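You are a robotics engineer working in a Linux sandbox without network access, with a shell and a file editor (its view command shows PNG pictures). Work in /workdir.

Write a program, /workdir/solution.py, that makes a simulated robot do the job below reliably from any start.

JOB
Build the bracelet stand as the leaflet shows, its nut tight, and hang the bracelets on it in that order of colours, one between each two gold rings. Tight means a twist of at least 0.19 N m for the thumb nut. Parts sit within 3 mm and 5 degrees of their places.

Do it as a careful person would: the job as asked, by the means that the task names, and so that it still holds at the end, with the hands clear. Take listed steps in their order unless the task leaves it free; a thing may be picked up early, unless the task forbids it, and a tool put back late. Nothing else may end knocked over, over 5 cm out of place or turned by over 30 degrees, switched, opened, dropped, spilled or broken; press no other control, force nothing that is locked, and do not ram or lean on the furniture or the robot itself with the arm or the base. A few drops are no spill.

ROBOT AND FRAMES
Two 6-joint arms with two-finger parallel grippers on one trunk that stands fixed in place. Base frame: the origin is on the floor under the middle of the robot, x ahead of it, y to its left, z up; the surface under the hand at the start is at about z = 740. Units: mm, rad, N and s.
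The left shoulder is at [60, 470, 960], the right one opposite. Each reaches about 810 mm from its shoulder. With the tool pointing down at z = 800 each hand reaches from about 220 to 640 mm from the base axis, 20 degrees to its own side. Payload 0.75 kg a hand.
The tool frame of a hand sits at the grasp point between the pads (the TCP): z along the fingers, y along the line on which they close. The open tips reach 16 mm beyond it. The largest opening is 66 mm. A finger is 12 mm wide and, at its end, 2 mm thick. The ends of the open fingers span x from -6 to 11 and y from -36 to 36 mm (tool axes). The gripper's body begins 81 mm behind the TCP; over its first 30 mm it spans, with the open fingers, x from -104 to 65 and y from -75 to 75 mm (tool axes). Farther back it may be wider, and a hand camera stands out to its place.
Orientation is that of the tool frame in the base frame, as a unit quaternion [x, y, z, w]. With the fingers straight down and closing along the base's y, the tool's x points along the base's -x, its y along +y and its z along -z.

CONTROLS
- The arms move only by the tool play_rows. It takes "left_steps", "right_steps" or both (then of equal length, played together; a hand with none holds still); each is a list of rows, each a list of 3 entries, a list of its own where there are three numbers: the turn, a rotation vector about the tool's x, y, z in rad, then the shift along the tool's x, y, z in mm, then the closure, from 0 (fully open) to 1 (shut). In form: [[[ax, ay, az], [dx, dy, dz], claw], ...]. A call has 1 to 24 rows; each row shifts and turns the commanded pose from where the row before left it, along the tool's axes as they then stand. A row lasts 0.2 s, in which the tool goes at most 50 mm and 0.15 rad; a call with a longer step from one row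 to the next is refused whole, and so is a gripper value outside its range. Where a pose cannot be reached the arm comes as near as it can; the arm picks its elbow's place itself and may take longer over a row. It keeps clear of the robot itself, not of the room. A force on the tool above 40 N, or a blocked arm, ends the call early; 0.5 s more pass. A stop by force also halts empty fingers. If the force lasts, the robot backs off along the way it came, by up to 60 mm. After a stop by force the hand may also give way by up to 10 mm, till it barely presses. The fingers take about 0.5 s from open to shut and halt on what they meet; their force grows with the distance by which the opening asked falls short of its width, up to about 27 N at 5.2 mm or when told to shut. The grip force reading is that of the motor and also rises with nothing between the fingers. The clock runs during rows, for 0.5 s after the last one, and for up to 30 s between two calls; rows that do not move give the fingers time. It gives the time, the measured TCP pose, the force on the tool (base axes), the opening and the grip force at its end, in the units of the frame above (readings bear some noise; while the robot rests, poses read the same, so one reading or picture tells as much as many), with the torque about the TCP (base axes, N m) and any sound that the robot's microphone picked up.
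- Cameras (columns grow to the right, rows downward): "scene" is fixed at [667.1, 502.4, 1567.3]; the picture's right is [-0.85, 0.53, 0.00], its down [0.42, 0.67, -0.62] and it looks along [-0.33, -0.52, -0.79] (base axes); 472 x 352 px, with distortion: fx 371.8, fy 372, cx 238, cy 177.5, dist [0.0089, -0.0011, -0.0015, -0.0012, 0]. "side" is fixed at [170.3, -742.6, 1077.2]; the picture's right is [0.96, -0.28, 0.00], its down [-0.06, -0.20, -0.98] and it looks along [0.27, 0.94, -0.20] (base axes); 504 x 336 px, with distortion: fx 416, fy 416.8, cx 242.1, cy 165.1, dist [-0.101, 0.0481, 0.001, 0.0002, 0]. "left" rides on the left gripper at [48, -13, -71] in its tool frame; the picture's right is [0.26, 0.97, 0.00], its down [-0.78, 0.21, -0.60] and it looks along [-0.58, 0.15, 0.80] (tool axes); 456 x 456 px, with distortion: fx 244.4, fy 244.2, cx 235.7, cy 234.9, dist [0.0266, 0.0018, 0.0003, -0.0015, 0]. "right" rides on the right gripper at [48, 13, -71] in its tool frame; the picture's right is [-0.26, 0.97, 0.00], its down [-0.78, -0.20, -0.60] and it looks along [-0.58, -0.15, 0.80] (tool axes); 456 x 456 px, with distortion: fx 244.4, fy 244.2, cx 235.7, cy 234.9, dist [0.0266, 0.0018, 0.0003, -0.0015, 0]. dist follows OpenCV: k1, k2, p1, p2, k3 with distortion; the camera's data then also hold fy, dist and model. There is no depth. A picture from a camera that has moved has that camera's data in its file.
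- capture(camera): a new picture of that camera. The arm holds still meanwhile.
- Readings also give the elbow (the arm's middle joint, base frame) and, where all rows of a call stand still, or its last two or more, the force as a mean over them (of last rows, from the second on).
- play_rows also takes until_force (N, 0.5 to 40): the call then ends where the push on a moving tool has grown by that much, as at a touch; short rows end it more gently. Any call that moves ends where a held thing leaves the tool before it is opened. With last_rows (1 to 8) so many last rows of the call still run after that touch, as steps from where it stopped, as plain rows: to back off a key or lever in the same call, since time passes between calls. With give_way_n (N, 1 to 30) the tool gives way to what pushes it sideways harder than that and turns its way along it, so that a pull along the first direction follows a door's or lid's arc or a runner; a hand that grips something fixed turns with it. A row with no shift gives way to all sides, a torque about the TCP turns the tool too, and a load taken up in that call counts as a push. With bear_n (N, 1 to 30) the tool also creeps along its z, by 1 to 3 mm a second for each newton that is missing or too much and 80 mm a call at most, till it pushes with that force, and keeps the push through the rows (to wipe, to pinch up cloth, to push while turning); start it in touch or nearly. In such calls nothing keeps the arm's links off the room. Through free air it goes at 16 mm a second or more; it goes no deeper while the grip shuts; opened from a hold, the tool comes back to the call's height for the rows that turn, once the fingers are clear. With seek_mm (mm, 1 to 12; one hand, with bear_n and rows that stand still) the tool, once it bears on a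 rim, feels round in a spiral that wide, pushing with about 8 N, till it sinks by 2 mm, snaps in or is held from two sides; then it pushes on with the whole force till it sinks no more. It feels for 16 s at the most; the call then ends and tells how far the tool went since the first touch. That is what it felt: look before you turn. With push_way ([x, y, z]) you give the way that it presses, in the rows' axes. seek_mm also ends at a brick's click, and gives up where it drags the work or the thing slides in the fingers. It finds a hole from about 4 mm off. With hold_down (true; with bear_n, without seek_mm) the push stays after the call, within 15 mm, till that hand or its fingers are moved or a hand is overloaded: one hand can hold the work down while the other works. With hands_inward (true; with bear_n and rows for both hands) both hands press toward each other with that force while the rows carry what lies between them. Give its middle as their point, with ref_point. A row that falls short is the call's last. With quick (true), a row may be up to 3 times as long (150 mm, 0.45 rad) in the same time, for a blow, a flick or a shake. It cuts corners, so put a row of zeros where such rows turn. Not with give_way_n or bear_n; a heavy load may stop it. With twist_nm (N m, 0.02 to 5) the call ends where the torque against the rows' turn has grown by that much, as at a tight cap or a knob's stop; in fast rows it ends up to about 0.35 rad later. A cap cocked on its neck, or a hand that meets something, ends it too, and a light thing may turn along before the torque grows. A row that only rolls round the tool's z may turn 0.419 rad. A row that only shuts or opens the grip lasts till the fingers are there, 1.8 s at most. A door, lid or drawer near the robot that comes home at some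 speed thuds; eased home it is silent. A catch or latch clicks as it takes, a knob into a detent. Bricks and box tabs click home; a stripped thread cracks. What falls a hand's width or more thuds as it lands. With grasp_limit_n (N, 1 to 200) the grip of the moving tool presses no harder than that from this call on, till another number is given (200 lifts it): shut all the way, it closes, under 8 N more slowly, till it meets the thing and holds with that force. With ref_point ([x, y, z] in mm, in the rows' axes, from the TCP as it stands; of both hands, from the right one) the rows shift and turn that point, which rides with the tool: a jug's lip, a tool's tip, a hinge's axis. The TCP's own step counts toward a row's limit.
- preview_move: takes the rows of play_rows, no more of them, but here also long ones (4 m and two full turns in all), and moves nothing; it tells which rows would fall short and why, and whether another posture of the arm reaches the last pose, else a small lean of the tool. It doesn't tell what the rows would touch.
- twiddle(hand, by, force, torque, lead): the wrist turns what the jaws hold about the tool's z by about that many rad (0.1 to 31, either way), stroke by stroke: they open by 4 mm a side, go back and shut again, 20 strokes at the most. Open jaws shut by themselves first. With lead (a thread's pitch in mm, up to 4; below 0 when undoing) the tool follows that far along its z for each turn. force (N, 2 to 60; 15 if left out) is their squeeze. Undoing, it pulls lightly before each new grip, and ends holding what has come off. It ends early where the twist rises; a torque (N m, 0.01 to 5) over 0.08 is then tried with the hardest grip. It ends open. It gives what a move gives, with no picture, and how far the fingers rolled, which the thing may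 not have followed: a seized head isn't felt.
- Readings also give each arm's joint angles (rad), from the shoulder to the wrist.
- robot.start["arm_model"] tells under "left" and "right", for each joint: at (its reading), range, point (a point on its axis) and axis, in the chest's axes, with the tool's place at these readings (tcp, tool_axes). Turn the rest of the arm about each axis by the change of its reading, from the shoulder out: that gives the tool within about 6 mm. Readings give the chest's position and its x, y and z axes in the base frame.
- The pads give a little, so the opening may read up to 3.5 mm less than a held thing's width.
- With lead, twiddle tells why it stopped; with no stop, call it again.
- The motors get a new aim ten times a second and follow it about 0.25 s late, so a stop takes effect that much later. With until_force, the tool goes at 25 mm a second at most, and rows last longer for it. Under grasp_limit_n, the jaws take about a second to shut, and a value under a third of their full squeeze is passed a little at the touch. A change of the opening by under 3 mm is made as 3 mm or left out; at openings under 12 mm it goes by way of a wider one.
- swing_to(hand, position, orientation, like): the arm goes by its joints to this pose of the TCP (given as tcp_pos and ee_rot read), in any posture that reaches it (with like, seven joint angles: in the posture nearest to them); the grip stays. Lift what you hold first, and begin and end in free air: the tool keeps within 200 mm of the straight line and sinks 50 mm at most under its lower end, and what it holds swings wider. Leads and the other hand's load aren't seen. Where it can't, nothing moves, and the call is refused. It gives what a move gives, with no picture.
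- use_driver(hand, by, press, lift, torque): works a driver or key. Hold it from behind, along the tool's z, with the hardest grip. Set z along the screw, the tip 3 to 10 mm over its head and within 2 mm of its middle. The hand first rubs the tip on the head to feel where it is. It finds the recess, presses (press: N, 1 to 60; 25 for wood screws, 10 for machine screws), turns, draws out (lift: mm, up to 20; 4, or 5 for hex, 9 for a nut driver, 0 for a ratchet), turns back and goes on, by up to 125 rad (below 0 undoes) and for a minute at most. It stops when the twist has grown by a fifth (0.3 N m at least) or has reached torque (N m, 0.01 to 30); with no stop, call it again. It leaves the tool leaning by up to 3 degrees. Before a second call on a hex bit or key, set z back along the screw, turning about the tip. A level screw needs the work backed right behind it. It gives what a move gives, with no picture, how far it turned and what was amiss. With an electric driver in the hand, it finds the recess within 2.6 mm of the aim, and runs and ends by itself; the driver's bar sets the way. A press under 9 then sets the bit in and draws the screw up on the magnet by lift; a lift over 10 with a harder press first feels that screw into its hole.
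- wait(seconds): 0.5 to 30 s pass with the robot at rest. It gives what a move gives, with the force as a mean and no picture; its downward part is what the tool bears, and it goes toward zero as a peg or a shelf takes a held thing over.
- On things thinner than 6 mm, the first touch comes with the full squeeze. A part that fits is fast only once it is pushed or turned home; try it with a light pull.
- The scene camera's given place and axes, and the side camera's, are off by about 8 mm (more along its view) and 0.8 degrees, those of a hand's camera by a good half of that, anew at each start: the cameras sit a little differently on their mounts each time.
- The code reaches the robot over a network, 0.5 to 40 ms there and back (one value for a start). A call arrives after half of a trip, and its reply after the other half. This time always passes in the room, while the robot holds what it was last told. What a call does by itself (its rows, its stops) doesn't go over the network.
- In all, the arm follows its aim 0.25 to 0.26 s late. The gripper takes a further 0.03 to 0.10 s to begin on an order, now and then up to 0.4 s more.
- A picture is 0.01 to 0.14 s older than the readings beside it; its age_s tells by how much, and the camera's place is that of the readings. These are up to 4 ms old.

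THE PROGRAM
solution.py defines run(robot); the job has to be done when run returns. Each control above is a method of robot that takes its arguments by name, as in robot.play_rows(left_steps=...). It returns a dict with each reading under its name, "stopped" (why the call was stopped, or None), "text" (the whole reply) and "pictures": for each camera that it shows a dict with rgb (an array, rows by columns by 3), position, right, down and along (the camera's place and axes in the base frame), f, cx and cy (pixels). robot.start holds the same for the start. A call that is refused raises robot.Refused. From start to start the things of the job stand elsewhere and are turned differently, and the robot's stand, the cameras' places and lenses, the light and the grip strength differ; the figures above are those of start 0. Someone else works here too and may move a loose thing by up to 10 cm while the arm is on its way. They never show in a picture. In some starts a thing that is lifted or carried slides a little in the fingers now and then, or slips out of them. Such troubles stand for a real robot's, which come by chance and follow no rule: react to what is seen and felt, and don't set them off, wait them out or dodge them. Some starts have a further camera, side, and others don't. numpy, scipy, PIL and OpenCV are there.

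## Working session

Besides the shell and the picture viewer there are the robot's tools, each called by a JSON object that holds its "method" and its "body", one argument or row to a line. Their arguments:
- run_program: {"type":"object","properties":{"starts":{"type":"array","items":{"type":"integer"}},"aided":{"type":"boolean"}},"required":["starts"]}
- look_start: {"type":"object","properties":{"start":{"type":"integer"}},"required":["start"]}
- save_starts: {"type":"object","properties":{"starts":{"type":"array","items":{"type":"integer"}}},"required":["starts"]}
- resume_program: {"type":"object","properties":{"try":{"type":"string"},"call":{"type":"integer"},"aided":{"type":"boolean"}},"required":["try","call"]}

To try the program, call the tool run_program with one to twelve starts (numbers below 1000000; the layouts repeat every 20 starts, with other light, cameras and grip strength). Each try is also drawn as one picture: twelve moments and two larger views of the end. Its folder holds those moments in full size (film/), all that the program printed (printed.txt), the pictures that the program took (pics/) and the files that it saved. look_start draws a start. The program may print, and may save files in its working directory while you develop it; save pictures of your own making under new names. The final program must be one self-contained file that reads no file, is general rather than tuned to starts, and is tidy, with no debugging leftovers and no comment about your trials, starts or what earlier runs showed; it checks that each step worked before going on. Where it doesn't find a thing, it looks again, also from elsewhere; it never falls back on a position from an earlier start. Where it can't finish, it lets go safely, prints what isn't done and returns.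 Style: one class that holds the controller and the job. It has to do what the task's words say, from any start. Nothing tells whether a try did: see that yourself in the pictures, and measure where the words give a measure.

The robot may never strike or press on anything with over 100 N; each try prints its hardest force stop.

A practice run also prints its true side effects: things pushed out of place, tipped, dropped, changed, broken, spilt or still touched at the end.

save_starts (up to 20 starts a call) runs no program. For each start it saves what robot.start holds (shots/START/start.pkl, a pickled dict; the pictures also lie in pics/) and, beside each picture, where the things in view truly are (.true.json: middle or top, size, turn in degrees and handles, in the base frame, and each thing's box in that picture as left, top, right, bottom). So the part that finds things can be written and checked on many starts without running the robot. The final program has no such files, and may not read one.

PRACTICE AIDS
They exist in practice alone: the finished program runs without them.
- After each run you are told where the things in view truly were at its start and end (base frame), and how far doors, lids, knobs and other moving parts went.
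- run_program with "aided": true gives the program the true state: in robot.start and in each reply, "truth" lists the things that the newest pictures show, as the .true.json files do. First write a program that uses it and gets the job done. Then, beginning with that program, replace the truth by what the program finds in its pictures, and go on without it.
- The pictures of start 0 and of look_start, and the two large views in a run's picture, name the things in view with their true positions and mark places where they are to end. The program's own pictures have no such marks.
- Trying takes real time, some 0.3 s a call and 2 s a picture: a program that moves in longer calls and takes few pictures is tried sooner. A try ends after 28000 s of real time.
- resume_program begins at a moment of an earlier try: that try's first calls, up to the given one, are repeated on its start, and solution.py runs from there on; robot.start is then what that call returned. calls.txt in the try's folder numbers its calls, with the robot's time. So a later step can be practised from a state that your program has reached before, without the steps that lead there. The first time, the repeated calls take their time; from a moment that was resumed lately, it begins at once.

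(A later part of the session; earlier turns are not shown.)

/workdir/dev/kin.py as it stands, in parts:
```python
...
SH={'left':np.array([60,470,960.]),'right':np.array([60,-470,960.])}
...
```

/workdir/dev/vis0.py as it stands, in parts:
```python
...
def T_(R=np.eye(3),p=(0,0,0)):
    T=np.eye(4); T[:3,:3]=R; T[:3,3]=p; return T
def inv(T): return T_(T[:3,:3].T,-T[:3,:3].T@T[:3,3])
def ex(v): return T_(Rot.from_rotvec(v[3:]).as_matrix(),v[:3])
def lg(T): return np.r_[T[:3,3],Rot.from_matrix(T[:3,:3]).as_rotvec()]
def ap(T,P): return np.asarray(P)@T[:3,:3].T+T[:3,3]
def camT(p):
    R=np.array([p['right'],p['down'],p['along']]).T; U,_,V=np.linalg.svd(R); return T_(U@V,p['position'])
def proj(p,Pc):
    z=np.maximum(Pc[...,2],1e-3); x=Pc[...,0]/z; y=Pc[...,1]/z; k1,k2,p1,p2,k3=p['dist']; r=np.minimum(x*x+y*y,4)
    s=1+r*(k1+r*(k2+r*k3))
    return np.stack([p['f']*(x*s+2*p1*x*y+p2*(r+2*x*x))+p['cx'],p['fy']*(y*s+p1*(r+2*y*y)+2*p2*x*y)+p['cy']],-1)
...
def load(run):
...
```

View /workdir/v/a.png

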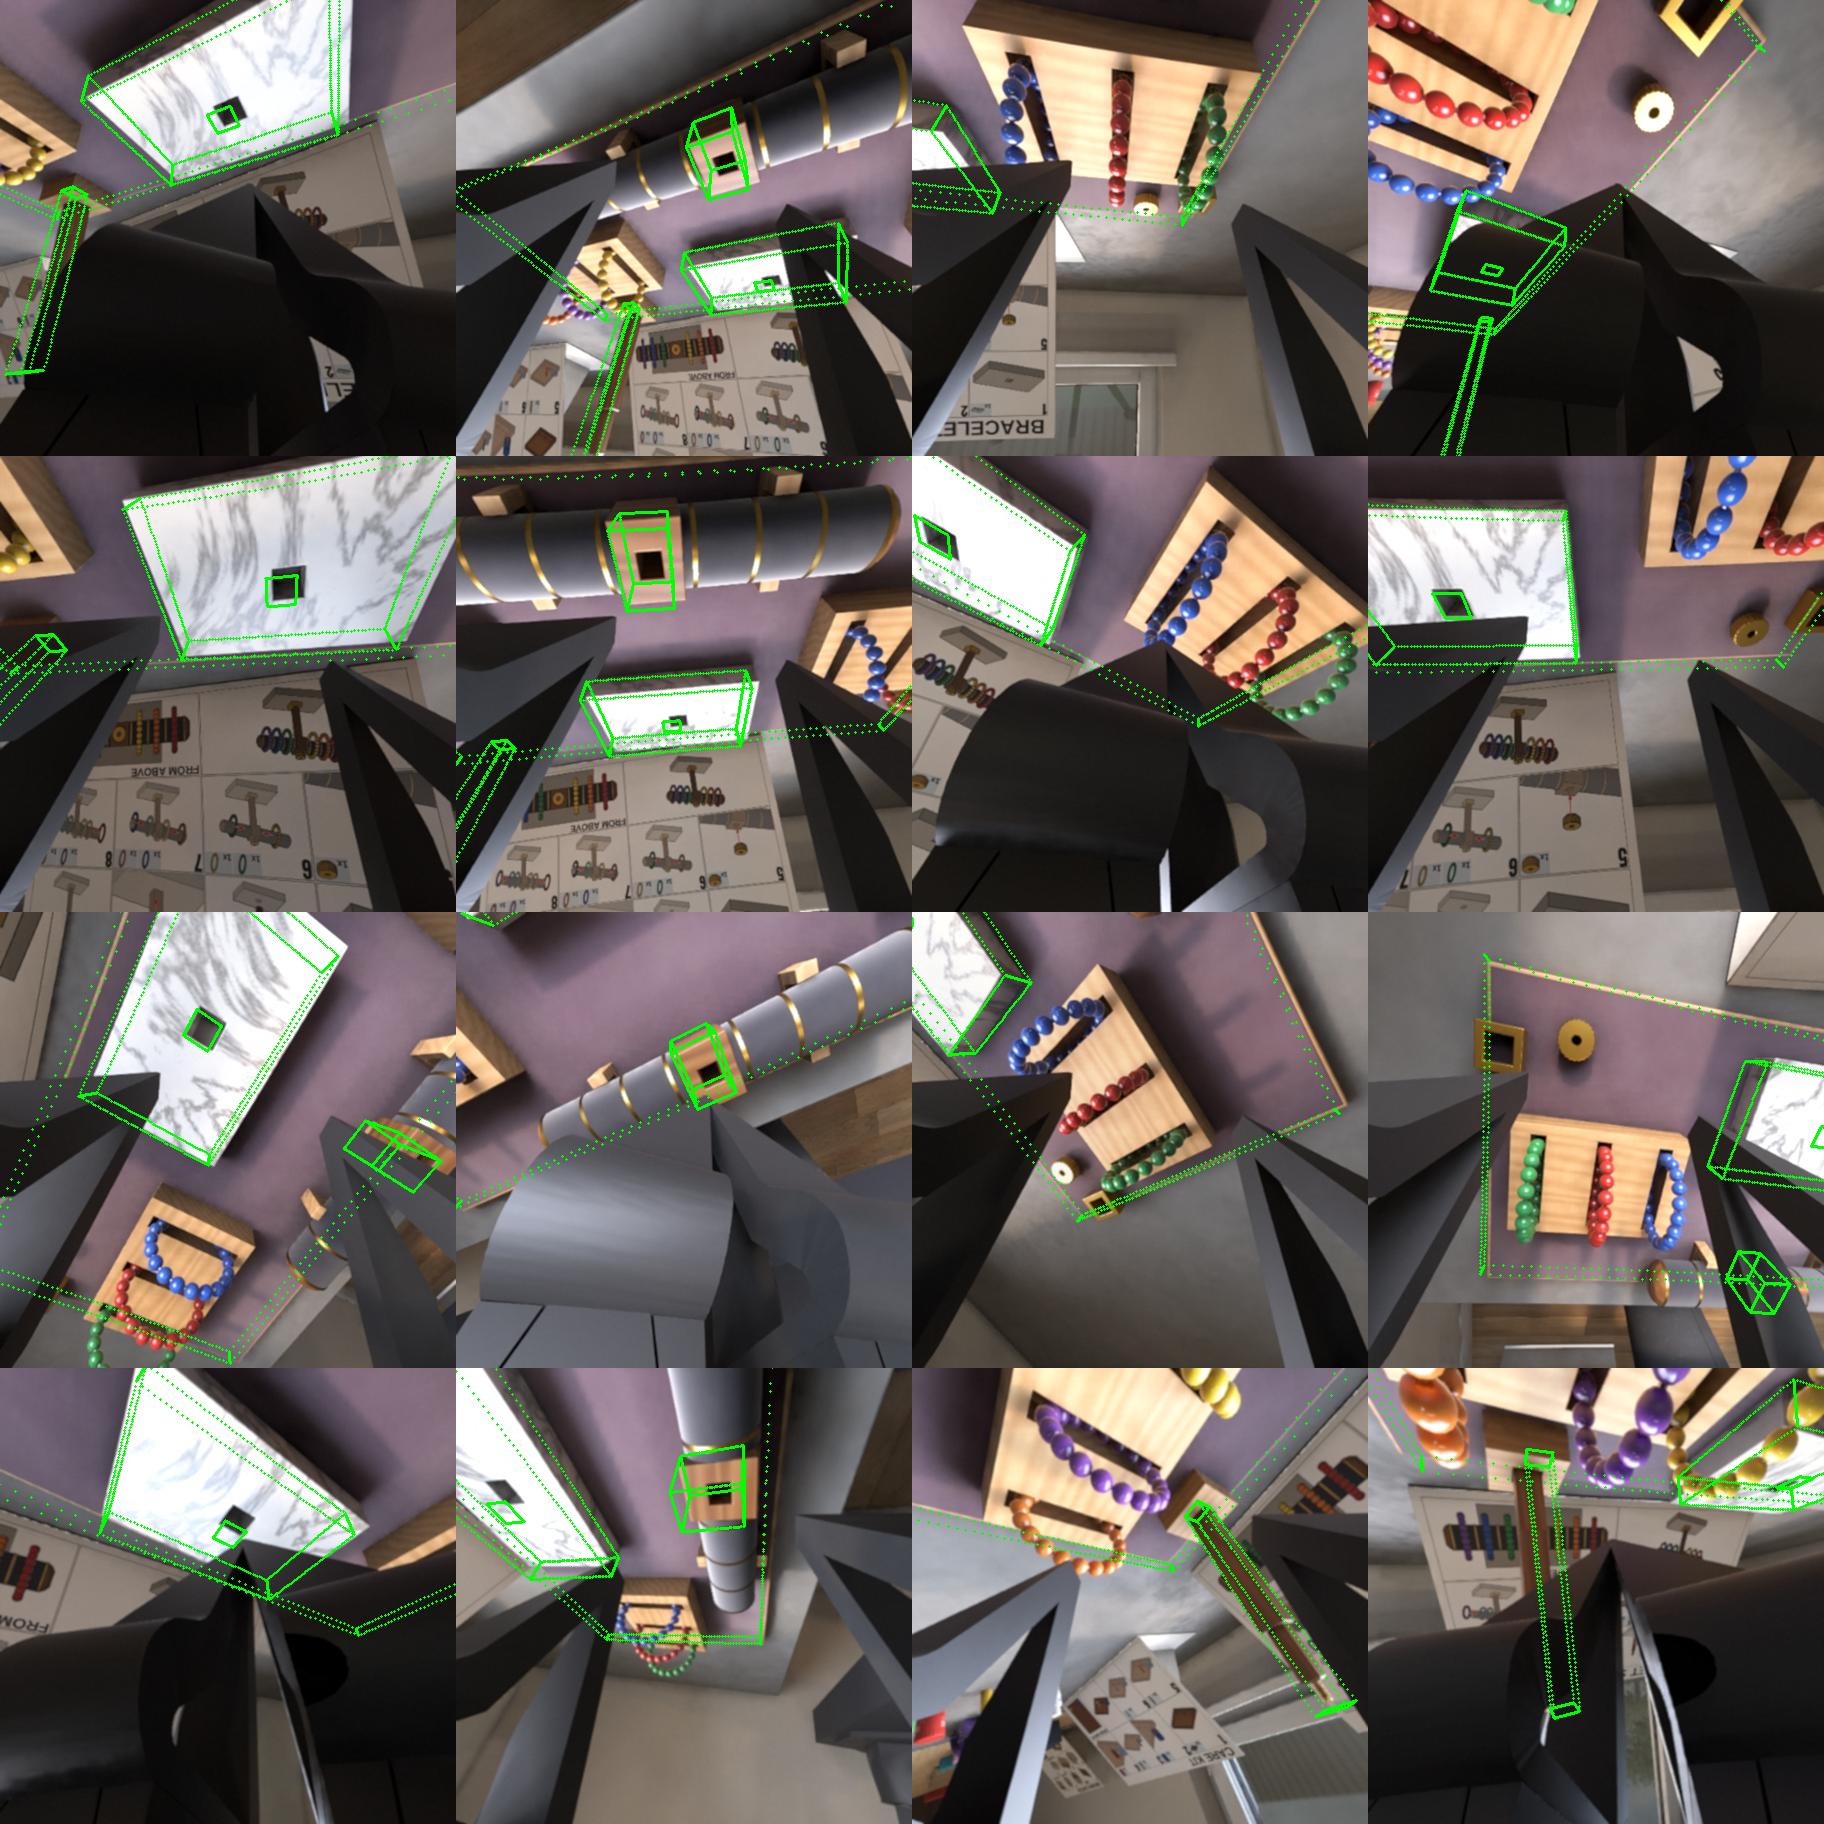

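```bash
cd /workdir/dev && cat > fit0.py <<'E'
from vis0 import *
# development fitter: parametric model, bundle adjustment of dimensions
def seg(a,b,step=6):
    a,b=np.array(a,float),np.array(b,float); return ('seg',a,b)
def rect(cx,cy,hx,hy,z):
    c=[(cx-hx,cy-hy,z),(cx+hx,cy-hy,z),(cx+hx,cy+hy,z),(cx-hx,cy+hy,z)]
    return [seg(c[i],c[(i+1)%4]) for i in range(4)]
def boxedges(cx,cy,hx,hy,z0,z1,bottom=True):
    return rect(cx,cy,hx,hy,z1)+(rect(cx,cy,hx,hy,z0) if bottom else [])+[seg((cx+a*hx,cy+b*hy,z0),(cx+a*hx,cy+b*hy,z1)) for a in(-1,1) for b in (-1,1)]
D0=dict(mx=137.5,my=287.5,fh=9.5,rx=-8,rhx=46,rhy=66,shx=38,shy=6,px=103,ph=21,pz=774,hubx=20,huby=15,hh=6.5,bx=-105,br=17,bz=780,
        p1=885,p2=925,pt=6,fx=60,fhx=50,fhy=80,fz=778,rz=782,pw=9,hz=800,py=-210)
def model(d):
    E=[];S=[];G=[]
    def add(g,e): E.extend(e); G.extend([g]*len(e))
    def box(g,cx,cy,hx,hy,z0,z1,bottom=True): add(g,boxedges(cx,cy,hx,hy,z0,z1,bottom)); S.append(((cx-hx,cy-hy,z0),(cx+hx,cy+hy,z1)))
    add('mat',rect(0,0,d['mx'],d['my'],752)); S.append(((-140,-290,740),(140,290,752)))
    box('foot',d['fx'],0,d['fhx'],d['fhy'],752,d['fz'],False); add('hole',rect(d['fx'],0,d['fh'],d['fh'],d['fz']))
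    for s in (-1,1):
        box('rack',d['rx'],195*s,d['rhx'],d['rhy'],752,d['rz'],False)
        for k in (-1,0,1): add('slot',rect(d['rx'],195*s+50*k,d['shx'],d['shy'],d['rz']))
    box('holder',d['px'],d['py'],d['ph'],d['ph'],752,d['pz'],False)
    box('post',d['px'],d['py'],d['pw'],d['pw'],d['pz'],d['p1'],False)
    box('tenon',d['px'],d['py'],d['pt'],d['pt'],d['p1'],d['p2'],False)
    box('hub',d['bx'],0,d['hubx'],d['huby'],760,d['hz'],False); add('hubhole',rect(d['bx'],0,d['hh'],d['hh'],d['hz']))
    S.append(((d['bx']-15,-130,763),(d['bx']+15,130,796)))
    return E,np.array(S,float),G
def blocked(c,P,S,eps=0.3):
    d=(P-c)[:,None,:]; d=np.where(abs(d)<1e-9,1e-9,d)
    a=(S[None,:,0]+eps-c)/d; b=(S[None,:,1]-eps-c)/d
    t0=np.minimum(a,b).max(-1); t1=np.maximum(a,b).min(-1)
    return ((t0<t1)&(t0<1)&(t1>0)).any(1)
def beads():
    a=np.linspace(0,2*np.pi,36,endpoint=False)
    return np.vstack([np.c_[-8+32.5*np.cos(a),np.full(36,s*195+50*k),792+32.5*np.sin(a)] for s in (-1,1) for k in (-1,0,1)])
BE=beads()
def beadblock(c,P):
    d=P-c; L=np.linalg.norm(d,axis=1); d=d/L[:,None]; v=BE-c; t=d@v.T; r2=(v*v).sum(1)[None]-t*t
    return ((r2<6.5**2)&(t<L[:,None])&(t>0)).any(1)
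def fmask(p):
    m=np.zeros((456,456),np.uint8)
    if p['h'] not in SH: return np.zeros(p['rgb'].shape[:2],np.uint8)
    if p['open']>60: polys=[[(0,165),(170,155),(170,195),(20,456),(0,456)],[(330,195),(456,270),(456,456),(365,456),(310,225)]]
    else: polys=[[(0,300),(90,215),(255,175),(456,270),(456,456),(0,456)]]
    for q in polys:
        q=np.array(q)
        if p['h']=='right': q=np.c_[490-q[:,0],q[:,1]-10]; q[q[:,0]<40,0]=0; q[q[:,1]>440,1]=456
        cv2.fillPoly(m,[q.astype(np.int32)],1)
    return cv2.dilate(m,np.ones((15,15),np.uint8))
def samples(p,T,E,S,spacing=7):
    """returns edge index, fraction"""
    Ti=inv(T); I=[];F=[]
    A=np.array([e[1] for e in E]);Bb=np.array([e[2] for e in E])
    for i in range(len(E)):
        L=np.linalg.norm(A[i]-Bb[i]); z=max(60,np.linalg.norm((A[i]+Bb[i])/2-T[:3,3])); n=max(1,int(L*p['f']/z/spacing))
        I+= [i]*n; F+=list((np.arange(n)+1)/(n+1))
    I=np.array(I);F=np.array(F); P=A[I]+(Bb[I]-A[I])*F[:,None]
    Pc=ap(Ti,P); uv=proj(p,Pc); H,W=p['rgb'].shape[:2]
    ok=(Pc[:,2]>20)&(uv[:,0]>4)&(uv[:,0]<W-5)&(uv[:,1]>4)&(uv[:,1]<H-5)
    I,F,P,uv=I[ok],F[ok],P[ok],uv[ok]
    ok=~blocked(T[:3,3],P,S)&~beadblock(T[:3,3],P)&(p['mask'][uv[:,1].astype(int),uv[:,0].astype(int)]==0)
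    return I[ok],F[ok]
def pts(E,I,F):
    A=np.array([e[1] for e in E])[I];B=np.array([e[2] for e in E])[I]; t=B-A
    return A+t*F[:,None],t/np.linalg.norm(t,axis=1)[:,None]
def geom(p,T,P,t):
    Ti=inv(T); Pc=ap(Ti,P); uv=proj(p,Pc); d=proj(p,ap(Ti,P+t*.1))-uv; d/=np.linalg.norm(d,axis=1)[:,None]+1e-12
    n=np.c_[-d[:,1],d[:,0]]
    g=np.c_[n*p['f']/Pc[:,2:],-(n*Pc[:,:2]).sum(1)*p['f']/Pc[:,2]**2]
    return uv,d,n,-np.c_[g,np.cross(Pc,g)]
def profile(img,uv,d,n,R,half=2,st=.5):
    s=np.arange(-R,R+st/2,st); acc=0
    for k in range(-half,half+1):
        q=(uv+d*k*1.2)[:,None,:]+n[:,None,:]*s[None,:,None]
        acc=acc+cv2.remap(img,q[...,0].astype(np.float32),q[...,1].astype(np.float32),cv2.INTER_LINEAR,borderMode=cv2.BORDER_REPLICATE)
    return s,acc/(2*half+1)
def prep(p):
    p['mask']=fmask(p); x=p['rgb'].astype(np.float32)/255; p['lin']=x**2.2; p['log']=np.log(x+.06)
def coarse(p,T,E,S,sig,R=25,rng=np.random.default_rng(0)):
    I,F=samples(p,T,E,S); P,t=pts(E,I,F); uv,d,n,J=geom(p,T,P,t)
    s,pr=profile(p['log'],uv,d,n,R,st=1.)
    g=np.linalg.norm(ndi.gaussian_filter1d(pr,.8,axis=1,order=1),axis=2); g=g/(g+.08)
    mu=np.zeros(6); C=np.diag(np.array(sig)**2); sg=np.array(sig)
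    for sm in (3,2,1.5,1,.7,.5,.3):
        G=ndi.gaussian_filter1d(g,sm,axis=1); G=G-G.mean(1,keepdims=True)
        X=rng.multivariate_normal(mu,C,1500); o=np.clip(np.rint(X@J.T+R).astype(int),0,2*R)
        sc=G[np.arange(len(uv))[None],o].sum(1)-.15*((X/sg)**2).sum(1)
        b=X[np.argsort(-sc)[:60]]; mu=b[:15].mean(0); C=np.cov(b.T)*1.2
    return T@ex(mu)
def measure(p,T,E,S,R=3,spacing=5):
    I,F=samples(p,T,E,S,spacing); P,t=pts(E,I,F); uv,d,n,J=geom(p,T,P,t)
    s,pr=profile(p['lin'],uv,d,n,R+2,half=1,st=.25)
    g=np.linalg.norm(ndi.gaussian_filter1d(pr,2,axis=1,order=1),axis=2)*4
    lev=np.linalg.norm(pr.mean(1),axis=1)+.02
    pk=(g[:,1:-1]>=g[:,:-2])&(g[:,1:-1]>g[:,2:])
    sc=np.where(pk,g[:,1:-1]**.5*np.exp(-.5*(s[1:-1]/(R*.6))**2)*(abs(s[1:-1])<=R),0); k=sc.argmax(1)+1; r=np.arange(len(k))
    a,b,c=g[r,k-1],g[r,k],g[r,k+1]; off=s[k]+.25*.5*(a-c)/(a-2*b+c-1e-12)
    con=b/lev; ok=(sc.max(1)>0)&(con>.08)
    return dict(I=I[ok],F=F[ok],m=(uv+n*off[:,None])[ok],n=n[ok],w=np.minimum(1,con[ok]/.25))
def refine(p,T,T0,E,S,sig):
    for R,c in ((4,1.5),(3,1.),(2,.6),(2,.5)):
        M=measure(p,T,E,S,R); P,t=pts(E,M['I'],M['F'])
        for it in range(4):
            uv,d,n,J=geom(p,T,P,t); r=((M['m']-uv)*n).sum(1); w=M['w']/(1+(r/c)**2)/.6**2
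            H=J.T@(J*w[:,None]); L=np.diag(1/np.array(sig)**2)
            T=T@ex(np.linalg.solve(H+L,J.T@(w*r)-L@lg(inv(T0)@T)))
    M['r']=r; M['H']=H
    return T,M
def draw(p,T,E,S,M=None,k=1):
    im=cv2.resize(p['rgb'],None,fx=k,fy=k,interpolation=cv2.INTER_CUBIC); I,F=samples(p,T,E,S,3); P,t=pts(E,I,F)
    for u in (proj(p,ap(inv(T),P))+.5)*k-.5: cv2.circle(im,(int(round(u[0])),int(round(u[1]))),0 if k==1 else 1,(0,255,0),-1)
    return im
def sheet(ims,cols,out='/workdir/v/a.png'):
    while len(ims)%cols: ims.append(ims[0]*0)
    cv2.imwrite(out,np.vstack([np.hstack(ims[i:i+cols]) for i in range(0,len(ims),cols)])[...,::-1])
SIG=[5,5,5,.04,.04,.04]
E
cat > t2.py <<'E'
from fit0 import *
st,P=load('004_start3'); B=T_(p=[435,35,0])
E,S,G=model(D0)
ims=[]
for p in P[8:16]+P[40:48]:
    prep(p); T0=inv(B)@camT(p); T=coarse(p,T0,E,S,SIG); T=coarse(p,T,E,S,np.array(SIG)/3,10); T,M=refine(p,T,T0,E,S,SIG)
    print(np.round(lg(inv(T0)@T)*[1,1,1,57.3,57.3,57.3],1),len(M['r']),np.round(np.median(abs(M['r'])),2))
    ims.append(draw(p,T,E,S))
sheet(ims,4)
E
time python3 t2.py
```

```text
[ 3.6  0.9  4.6 -0.2 -2.7  0.1] 260 0.19
[ 3.5 -4.5 13.2  0.5 -2.9  1. ] 104 0.44
[-1.6 -3.5  3.3 -1.7 -0.8  1.7] 217 0.19
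[ 0.1  5.   3.9  1.3 -1.   0.6] 212 0.43
[ 2.2  1.3  3.8  0.6 -2.1  0.3] 157 0.24
[ 3.5 -3.8 -1.5  1.6 -1.3  1. ] 123 0.29
[ 8.2 -9.   0.1 -0.6 -2.3 -0.3] 153 0.2
[ 1.6  4.7  3.5  2.1 -1.3 -0.1] 173 0.16
[-6.7 -3.   5.  -1.7  1.2 -1.8] 224 0.29
[-4.9  2.6  5.5  1.1  1.3  0.4] 81 0.27
[-4.6  7.3  8.2  1.7 -0.4 -2.3] 169 0.16
[-11.4  10.    5.4   2.5   0.7  -2.2] 272 0.23
[-11.5  11.1   4.2   1.7   0.4  -0.5] 134 0.11
[-2.7  7.9  1.2  1.6  2.1  0.3] 98 0.37
[-12.9  -3.3   7.6   0.2   1.8  -0.5] 149 0.19
[-4.6 10.5 11.5  2.7 -1.4 -2.1] 146 0.18
real	0m1.721s
user	0m2.618s
sys	0m0.275s
```

View /workdir/v/a.png

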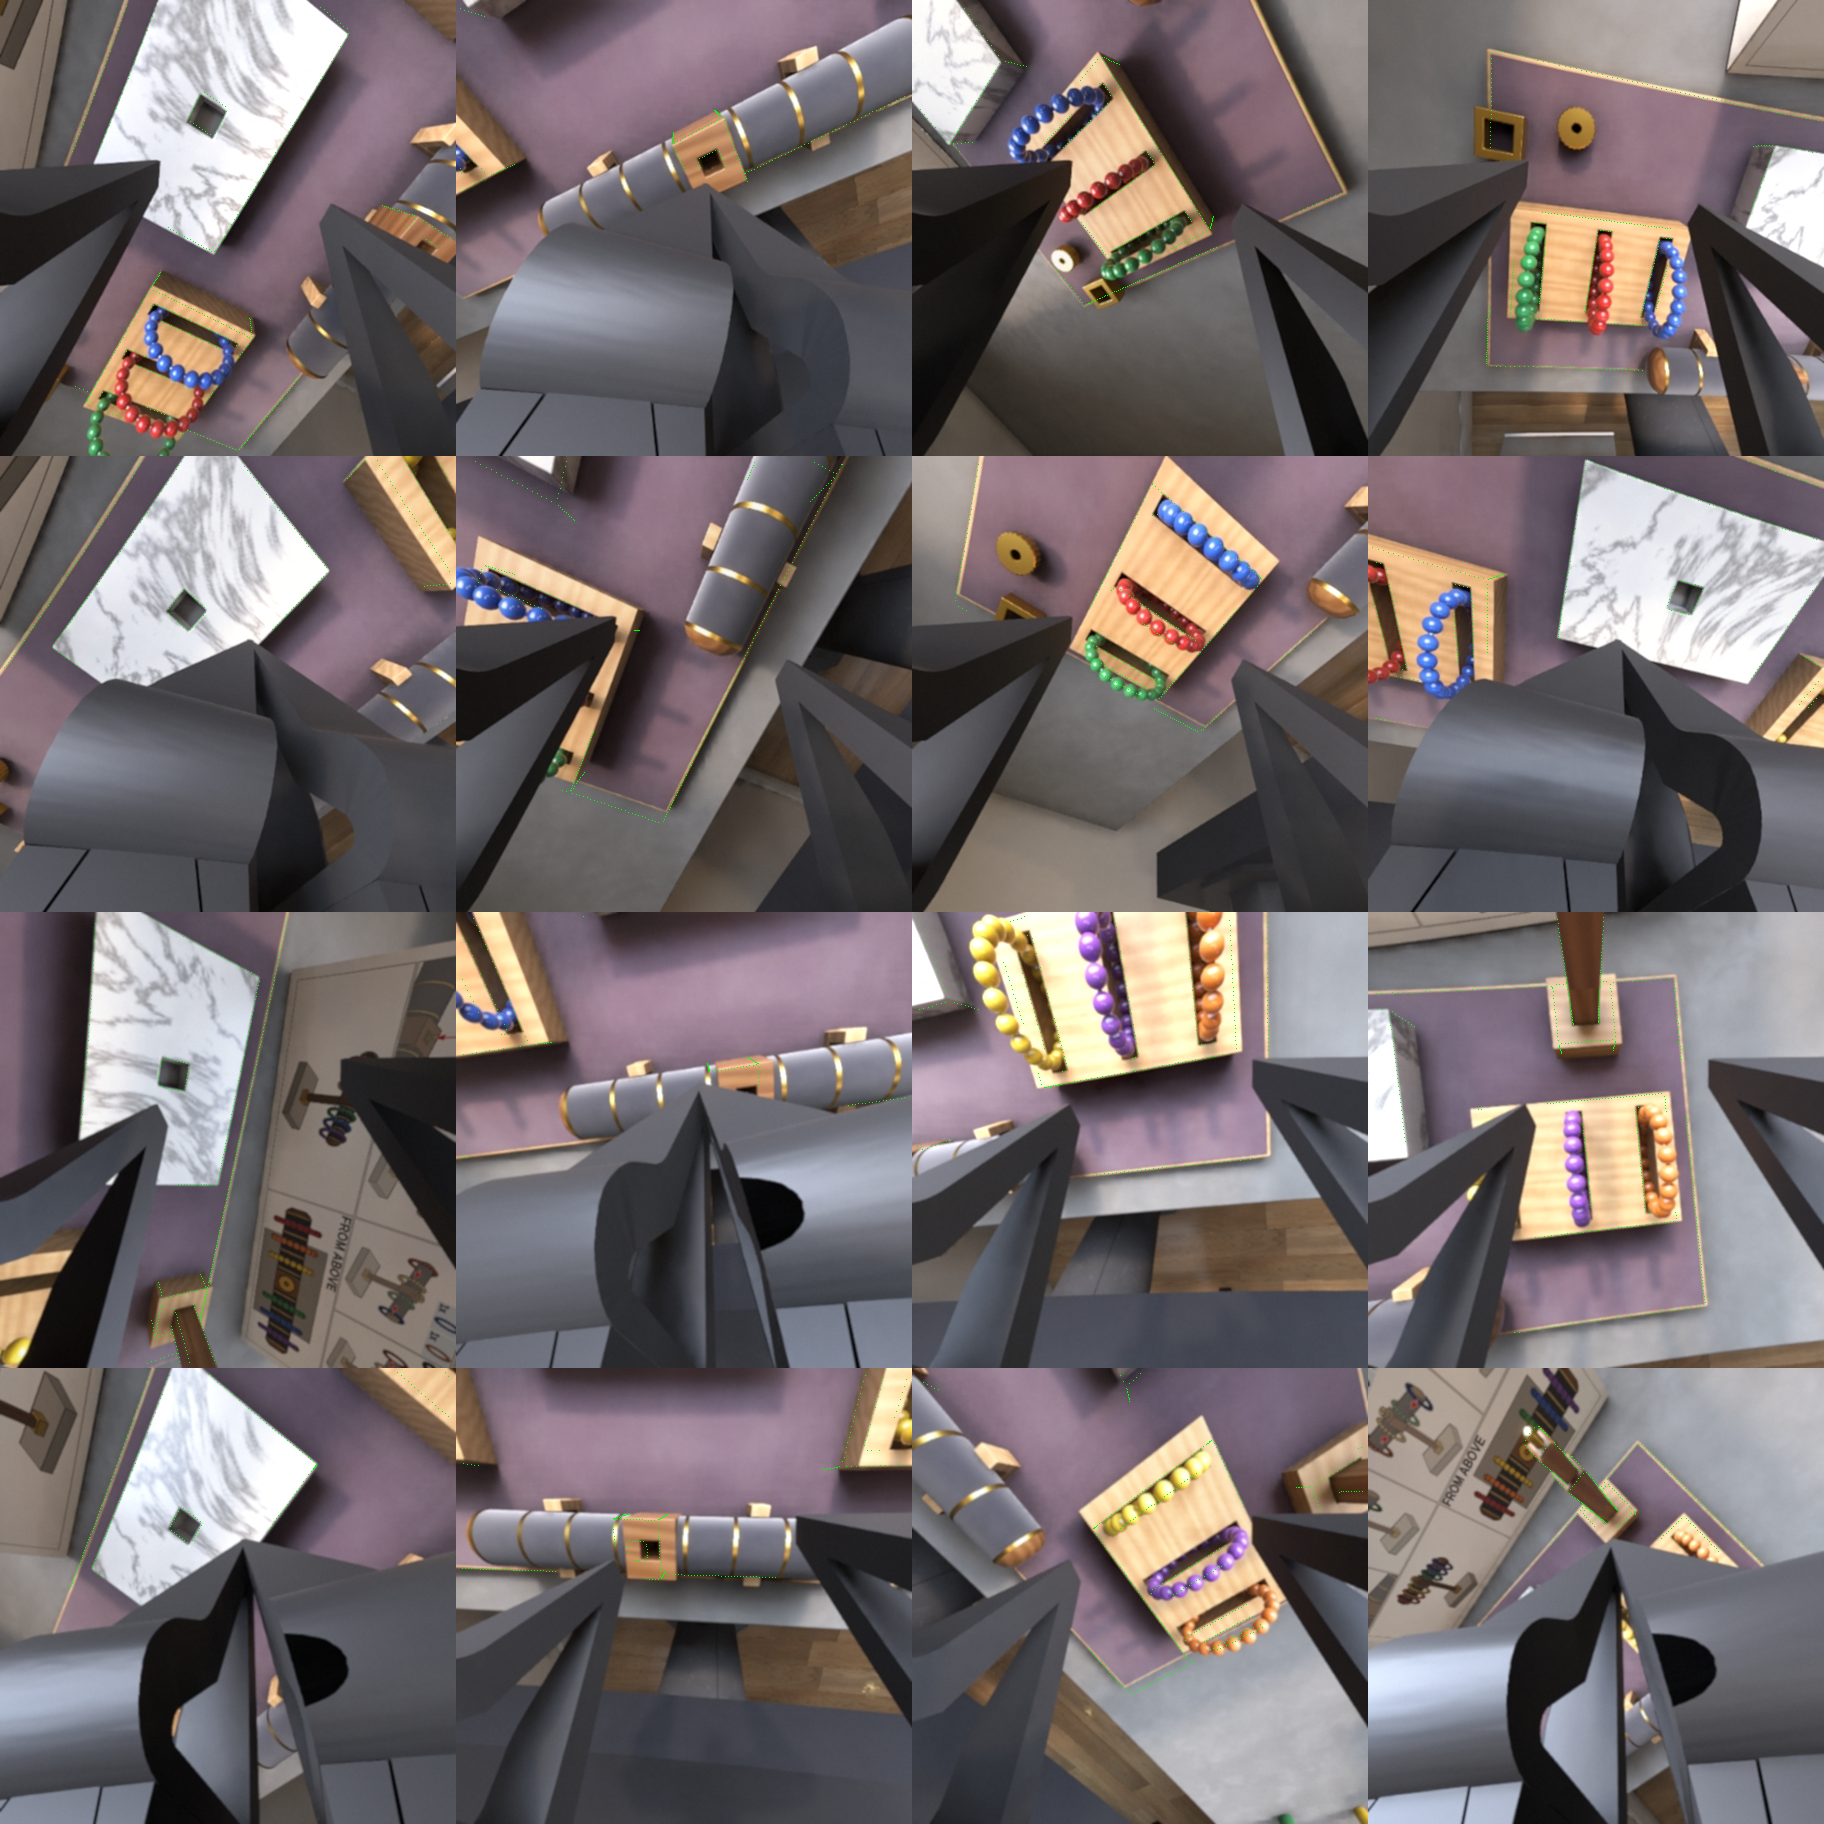

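```bash
cd /workdir/dev && cat > t3.py <<'E'
from fit0 import *
st,P=load('004_start3'); B=T_(p=[435,35,0])
E,S,G=model(D0)
E1=[e for e,g in zip(E,G) if g in('mat','foot','hole')]
def rectify(p,T,z,xr,yr,k=3):
    ys=np.arange(yr[1],yr[0],-1/k); xs=np.arange(xr[1],xr[0],-1/k)
    Q=np.stack([*np.meshgrid(xs,ys,indexing='ij'),np.full((len(xs),len(ys)),z)],-1)
    uv=proj(p,ap(inv(T),Q)).astype(np.float32); im=cv2.remap(p['rgb'],uv[...,0],uv[...,1],cv2.INTER_CUBIC)
    for x in range(int(xr[0])//10*10+10,int(xr[1]),10):
        for y in range(int(yr[0])//10*10+10,int(yr[1]),10):
            cv2.circle(im,(int((yr[1]-y)*k),int((xr[1]-x)*k)),1,(0,255,255),-1)
            if y%20==0 and x==int(xr[0])//10*10+10: cv2.putText(im,str(y),(int((yr[1]-y)*k)-12,12),0,.4,(0,255,255),1)
        if x%20==0: cv2.putText(im,str(x),(0,int((xr[1]-x)*k)+4),0,.4,(0,255,255),1)
    return im
ims=[]
for i,z,xr,yr in ((11,782,(-90,110),(100,300)),(8,782,(-90,110),(100,300)),(43,774,(-60,140),(-300,-100)),(43,782,(-60,140),(-300,-100)),(5,800,(-200,0),(-60,140)),(5,780,(-200,0),(-60,140))):
    p=P[i]; prep(p); T0=inv(B)@camT(p); T=coarse(p,T0,E1,S,SIG); T=coarse(p,T,E1,S,np.array(SIG)/3,10); T,M=refine(p,T,T0,E1,S,SIG)
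    print(np.round(lg(inv(T0)@T)*[1,1,1,57.3,57.3,57.3],1),len(M['r']),np.round(np.median(abs(M['r'])),2),T[:3,3])
    ims.append(rectify(p,T,z,xr,yr))
sheet(ims,3)
E
time python3 t3.py
```

```text
[ 1.7  2.2  2.8  1.  -1.5  1.1] 107 0.11 [ 87.51691884 223.22794742 958.15590098]
[ 3.9 -0.6  4.  -0.2 -2.5  0.2] 161 0.09 [ 34.05734869  13.15500354 950.32304058]
[-9.5  9.7  5.6  2.4  0.3 -2.2] 126 0.12 [   5.6047415  -207.03445738  954.45765529]
[-9.5  9.7  5.6  2.4  0.2 -2.2] 126 0.12 [   5.58774956 -207.04214283  954.45828568]
[-4.2 -2.7  3.3 -2.1 -0.3  1.2] 148 0.13 [-153.18230304   13.13717894  933.87080167]
[-4.2 -2.7  3.3 -2.1 -0.3  1.2] 148 0.13 [-153.18317839   13.1385678   933.86942457]
real	0m0.892s
user	0m1.342s
sys	0m0.177s
```

View /workdir/v/a.png

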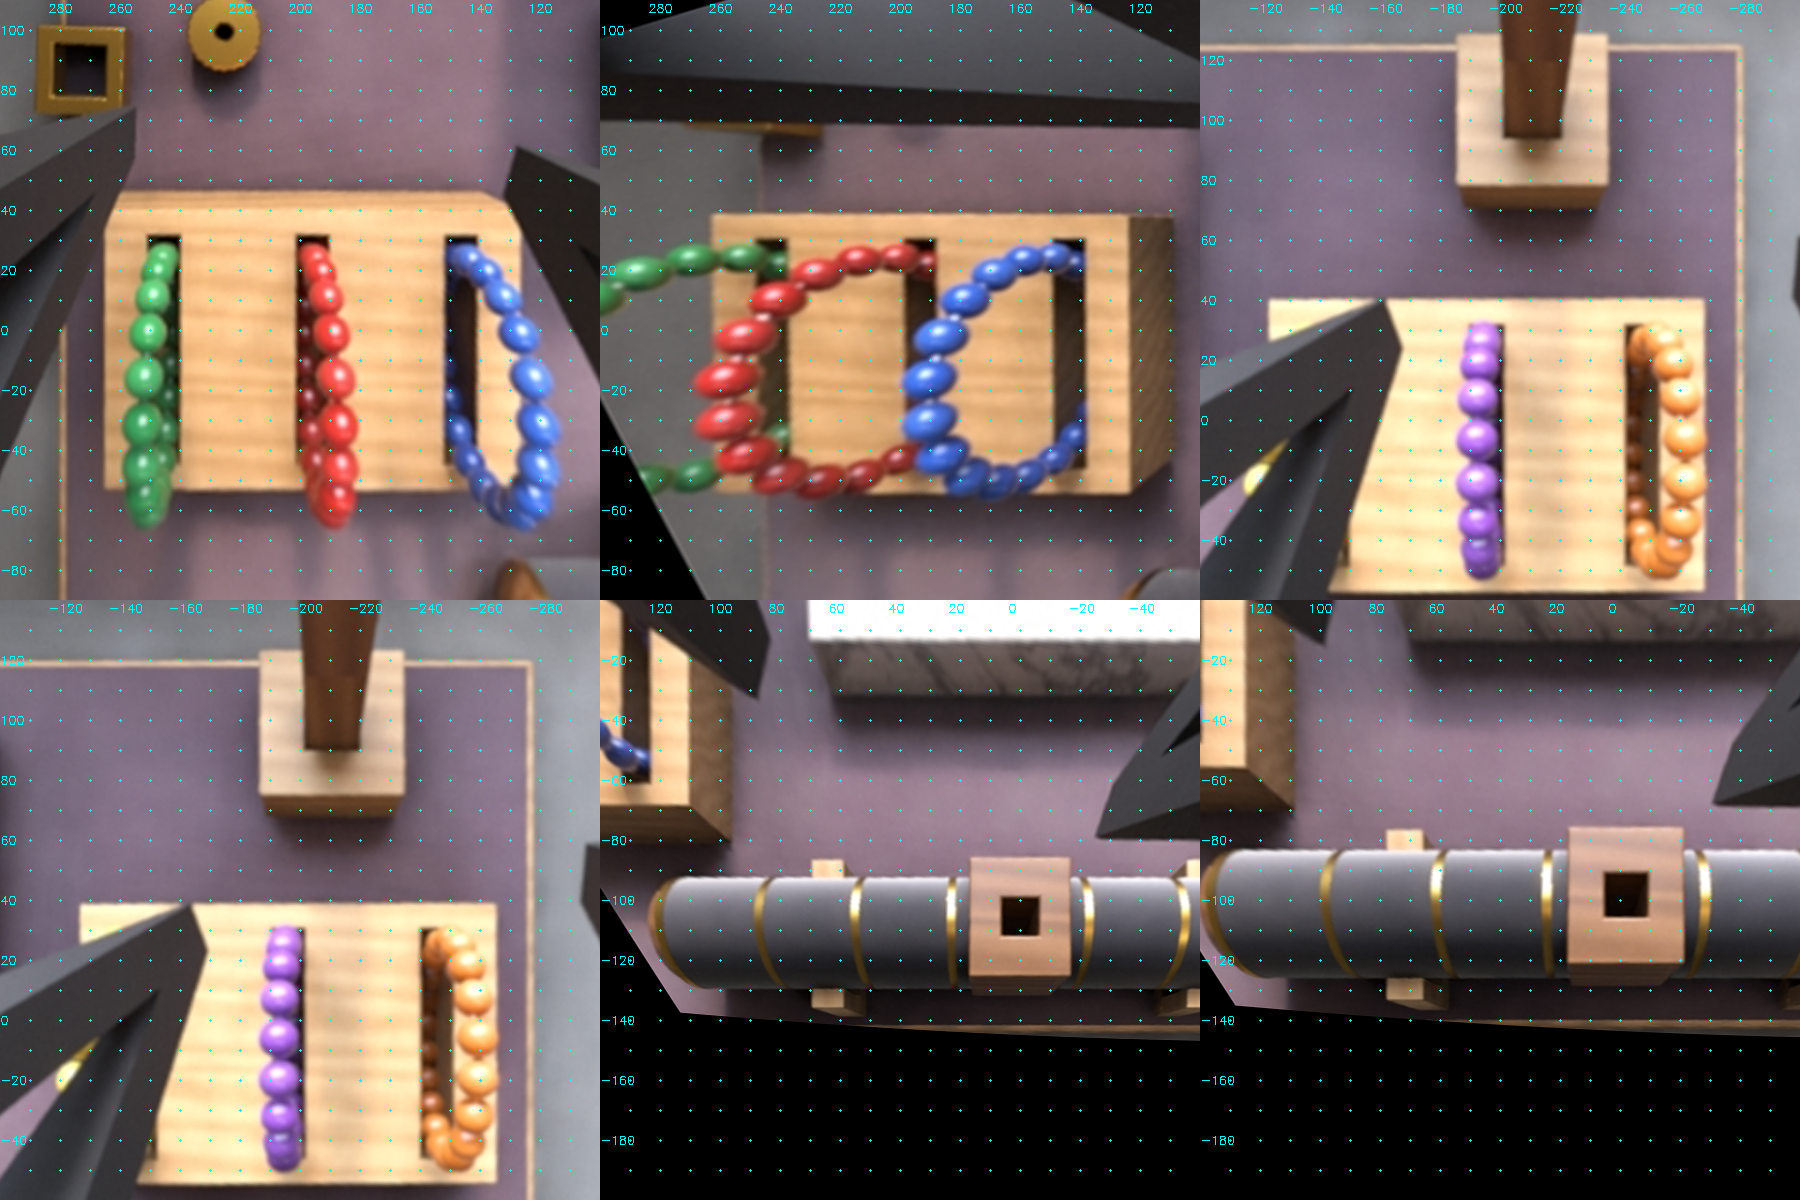

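```bash
cd /workdir/dev && cat > t4.py <<'E'
from fit0 import *
import fit0,sys
D=dict(mx=138,my=288,fh=9.3,rx=-8,rhx=46.5,rhy=69.5,shx=38.5,shy=5.5,px=103,ph=25,pz=774,hubx=20,huby=17,hh=6.5,bx=-105,br=19,bz=780,
        p1=885,p2=925,pt=6,fhx=50,fhy=80,fz=778,rz=782,pw=9,hz=800,py=-210,r0=24,dr=33,rw=1.5,cy=70,cw=6,cx1=26,cz=778,cx0=19.5,ry=195,sd=50,sr=3,p3=939,mz=752)
def model(d,c):
    E=[];S=[];G=[]
    def add(g,e): E.extend(e); G.extend([g]*len(e))
    def box(g,cx,cy,hx,hy,z0,z1,bottom=True): add(g,boxedges(cx,cy,hx,hy,z0,z1,bottom)); S.append(((cx-hx,cy-hy,z0),(cx+hx,cy+hy,z1)))
    add('mat',rect(0,0,d['mx'],d['my'],d['mz'])); S.append(((-140,-290,740),(140,290,751.5)))
    box('foot',60,0,d['fhx'],d['fhy'],752,d['fz'],False); add('hole',rect(60,0,d['fh'],d['fh'],d['fz']))
    for s in (-1,1):
        box('rack',d['rx'],d['ry']*s,d['rhx'],d['rhy'],752,d['rz'],False)
        for k in (-1,0,1): add('slot',rect(d['rx'],d['ry']*s+d['sd']*k,d['shx'],d['shy'],d['rz']))
    box('holder',d['px'],d['py'],d['ph'],d['ph'],752,d['pz'],False)
    box('post',d['px'],d['py'],d['pw'],d['pw'],d['pz'],d['p1'],False)
    box('tenon',d['px'],d['py'],d['pt'],d['pt'],d['p1'],d['p2'],False)
    box('hub',d['bx'],0,d['hubx'],d['huby'],760,d['hz'],False); add('hubhole',rect(d['bx'],0,d['hh'],d['hh'],d['hz']))
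    for a in np.radians([15,30,45,60,75]): S.append(((d['bx']-d['br']*np.cos(a),-125,780-d['br']*np.sin(a)),(d['bx']+d['br']*np.cos(a),125,780+d['br']*np.sin(a))))
    v=np.array([c[0]-d['bx'],c[2]-d['bz']]); a0=np.arctan2(v[1],v[0]); da=np.arccos(d['br']/np.linalg.norm(v))
    cp=lambda a,y,r=d['br']:(d['bx']+r*np.cos(a),y,d['bz']+r*np.sin(a))
    for s in(-1,1):
        for t in (-1,1):
            add('sil',[seg(cp(a0+t*da,s*18),cp(a0+t*da,s*120))])
            box('cradle',d['bx']+t*(d['cx1']+d['cx0'])/2,s*d['cy'],(d['cx1']-d['cx0'])/2,d['cw'],752,d['cz'],False)
            for k in range(3):
                y=s*(d['r0']+k*d['dr'])+t*d['rw']; A=a0+np.linspace(-.8,.8,9)*da
                add('ring',[seg(cp(a,y,d['br']+.3),cp(b,y,d['br']+.3)) for a,b in zip(A,A[1:])])
    v=np.array([c[0]-d['px'],c[1]-d['py']]); v/=np.linalg.norm(v); n=np.array([-v[1],v[0]])*d['sr']
    for t in (-1,1): add('stud',[seg((d['px']+t*n[0],d['py']+t*n[1],d['p2']),(d['px']+t*n[0],d['py']+t*n[1],d['p3']))])
    return E,np.array(S,float),G
if __name__=='__main__':
    P=[]
    for run,b in (('004_start3',(435,35)),('004_start6',(435,85))):
        st,Q=load(run)
        for p in Q:
            prep(p); p['run']=run; p['B']=T_(p=[*b,0]); p['T0']=T0=inv(p['B'])@camT(p); E,S,G=model(D,T0[:3,3])
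            try:
                T=coarse(p,T0,E,S,[7,7,7,.04,.04,.04]); E,S,G=model(D,T[:3,3]); T=coarse(p,T,E,S,np.array(SIG)/3,10); E,S,G=model(D,T[:3,3]); p['T'],M=refine(p,T,T0,E,S,[7,7,7,.04,.04,.04])
            except Exception as e: print(e); continue
            p['q']=np.mean(abs(M['r'])<.5)*len(M['r'])/len(samples(p,T,E,S,5)[0]); p['n']=len(M['r']); P.append(p)
    print(np.round(sorted(p['q'] for p in P),2))
    keys=[k for k in D if k not in('p3',)]; D1=dict(D)
    for it in range(6):
        H=np.diag([1/(.02 if k in('fz','ry') else 3)**2 for k in keys]); b=-H@np.array([D[k]-D1[k] for k in keys]); res={}
        for p in P:
            if p['q']<.4 or p['n']<100: continue
            c=p['T'][:3,3]; E,S,G=model(D,c); p['T'],M=refine(p,p['T'],p['T0'],E,S,[7,7,7,.04,.04,.04]); p['H']=M['H']
            if it<3: M=measure(p,p['T'],E,S,4)
            Pp,t=pts(E,M['I'],M['F']); uv,d,n,J=geom(p,p['T'],Pp,t); r=((M['m']-uv)*n).sum(1); w=M['w']/(1+(r/(1.5 if it<3 else .5))**2)/.6**2
            for g,x in zip(np.array(G)[M['I']],r): res.setdefault(g,[]).append(x)
            Jd=[]
            for k in keys:
                E2,_,_=model({**D,k:D[k]+.01},c); Jd.append(((proj(p,ap(inv(p['T']),pts(E2,M['I'],M['F'])[0]))-uv)*n).sum(1)/.01)
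            Jd=np.array(Jd).T; A=J.T@(J*w[:,None])+np.diag(1/np.array(SIG)**2); C=J.T@(Jd*w[:,None])
            H+=Jd.T@(Jd*w[:,None])-C.T@np.linalg.solve(A,C); b+=Jd.T@(w*r)-C.T@np.linalg.solve(A,J.T@(w*r))
        dx=np.linalg.solve(H,b)
        for k,x in zip(keys,dx): D[k]+=x*1.3
    print({k:(round(float(D[k]),2),round(float(s),2)) for k,s in zip(keys,np.sqrt(np.diag(np.linalg.inv(H))))})
    print({str(g):(len(x),round(float(np.median(np.abs(x))),2)) for g,x in res.items()})
    pickle.dump((D,[{k:v for k,v in p.items() if k not in('lin','log','mask')} for p in P]),open('ba.pkl','wb'))
E
time python3 t4.py
```

```text
[0.32 0.34 0.37 0.37 0.4  0.4  0.4  0.42 0.42 0.43 0.43 0.44 0.45 0.45
 0.45 0.45 0.46 0.46 0.46 0.46 0.46 0.47 0.48 0.48 0.48 0.49 0.49 0.49
 0.51 0.51 0.51 0.51 0.52 0.52 0.52 0.53 0.53 0.53 0.54 0.55 0.55 0.55
 0.55 0.55 0.56 0.56 0.57 0.57 0.57 0.57 0.58 0.58 0.59 0.59 0.59 0.59
 0.6  0.6  0.6  0.6  0.61 0.62 0.62 0.62 0.62 0.63 0.63 0.63 0.63 0.63
 0.64 0.64 0.64 0.64 0.64 0.64 0.64 0.65 0.65 0.65 0.66 0.66 0.66 0.67
 0.67 0.68 0.68 0.68 0.68 0.68 0.69 0.69 0.69 0.69 0.7  0.7  0.71 0.71
 0.72 0.72 0.73 0.74 0.74 0.76 0.76 0.77 0.78 0.78 0.79 0.79 0.79 0.8
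 0.8  0.81 0.81 0.82 0.82 0.83 0.83 0.85 0.86 0.86 0.87 0.88 0.89 0.9
 0.91 0.95]
{'mx': (137.8, 0.03), 'my': (287.07, 0.05), 'fh': (9.68, 0.02), 'rx': (-8.31, 0.02), 'rhx': (46.91, 0.01), 'rhy': (69.85, 0.02), 'shx': (39.26, 0.02), 'shy': (5.89, 0.01), 'px': (102.7, 0.05), 'ph': (24.89, 0.02), 'pz': (774.35, 0.07), 'hubx': (19.76, 0.02), 'huby': (16.6, 0.02), 'hh': (6.69, 0.02), 'bx': (-105.49, 0.03), 'br': (20.1, 0.01), 'bz': (781.12, 0.05), 'p1': (888.6, 0.09), 'p2': (926.51, 0.12), 'pt': (6.07, 0.02), 'fhx': (49.78, 0.02), 'fhy': (79.9, 0.02), 'fz': (778.0, 0.02), 'rz': (780.59, 0.04), 'pw': (9.06, 0.01), 'hz': (800.9, 0.06), 'py': (-210.14, 0.04), 'r0': (23.04, 0.02), 'dr': (32.06, 0.01), 'rw': (1.4, 0.01), 'cy': (71.1, 0.02), 'cw': (5.84, 0.02), 'cx1': (27.93, 0.02), 'cz': (782.79, 0.06), 'cx0': (20.97, 0.02), 'ry': (195.05, 0.02), 'sd': (49.98, 0.02), 'sr': (3.04, 0.07), 'mz': (752.55, 0.05)}
{'mat': (5584, 0.2), 'foot': (5388, 0.17), 'hole': (871, 0.18), 'rack': (5132, 0.14), 'slot': (3967, 0.11), 'holder': (1094, 0.2), 'post': (1538, 0.18), 'tenon': (409, 0.26), 'hub': (1659, 0.27), 'hubhole': (337, 0.17), 'sil': (2498, 0.19), 'cradle': (2230, 0.34), 'ring': (2827, 0.2), 'stud': (50, 0.37)}
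real	0m57.140s
user	1m36.909s
sys	0m1.179s
```

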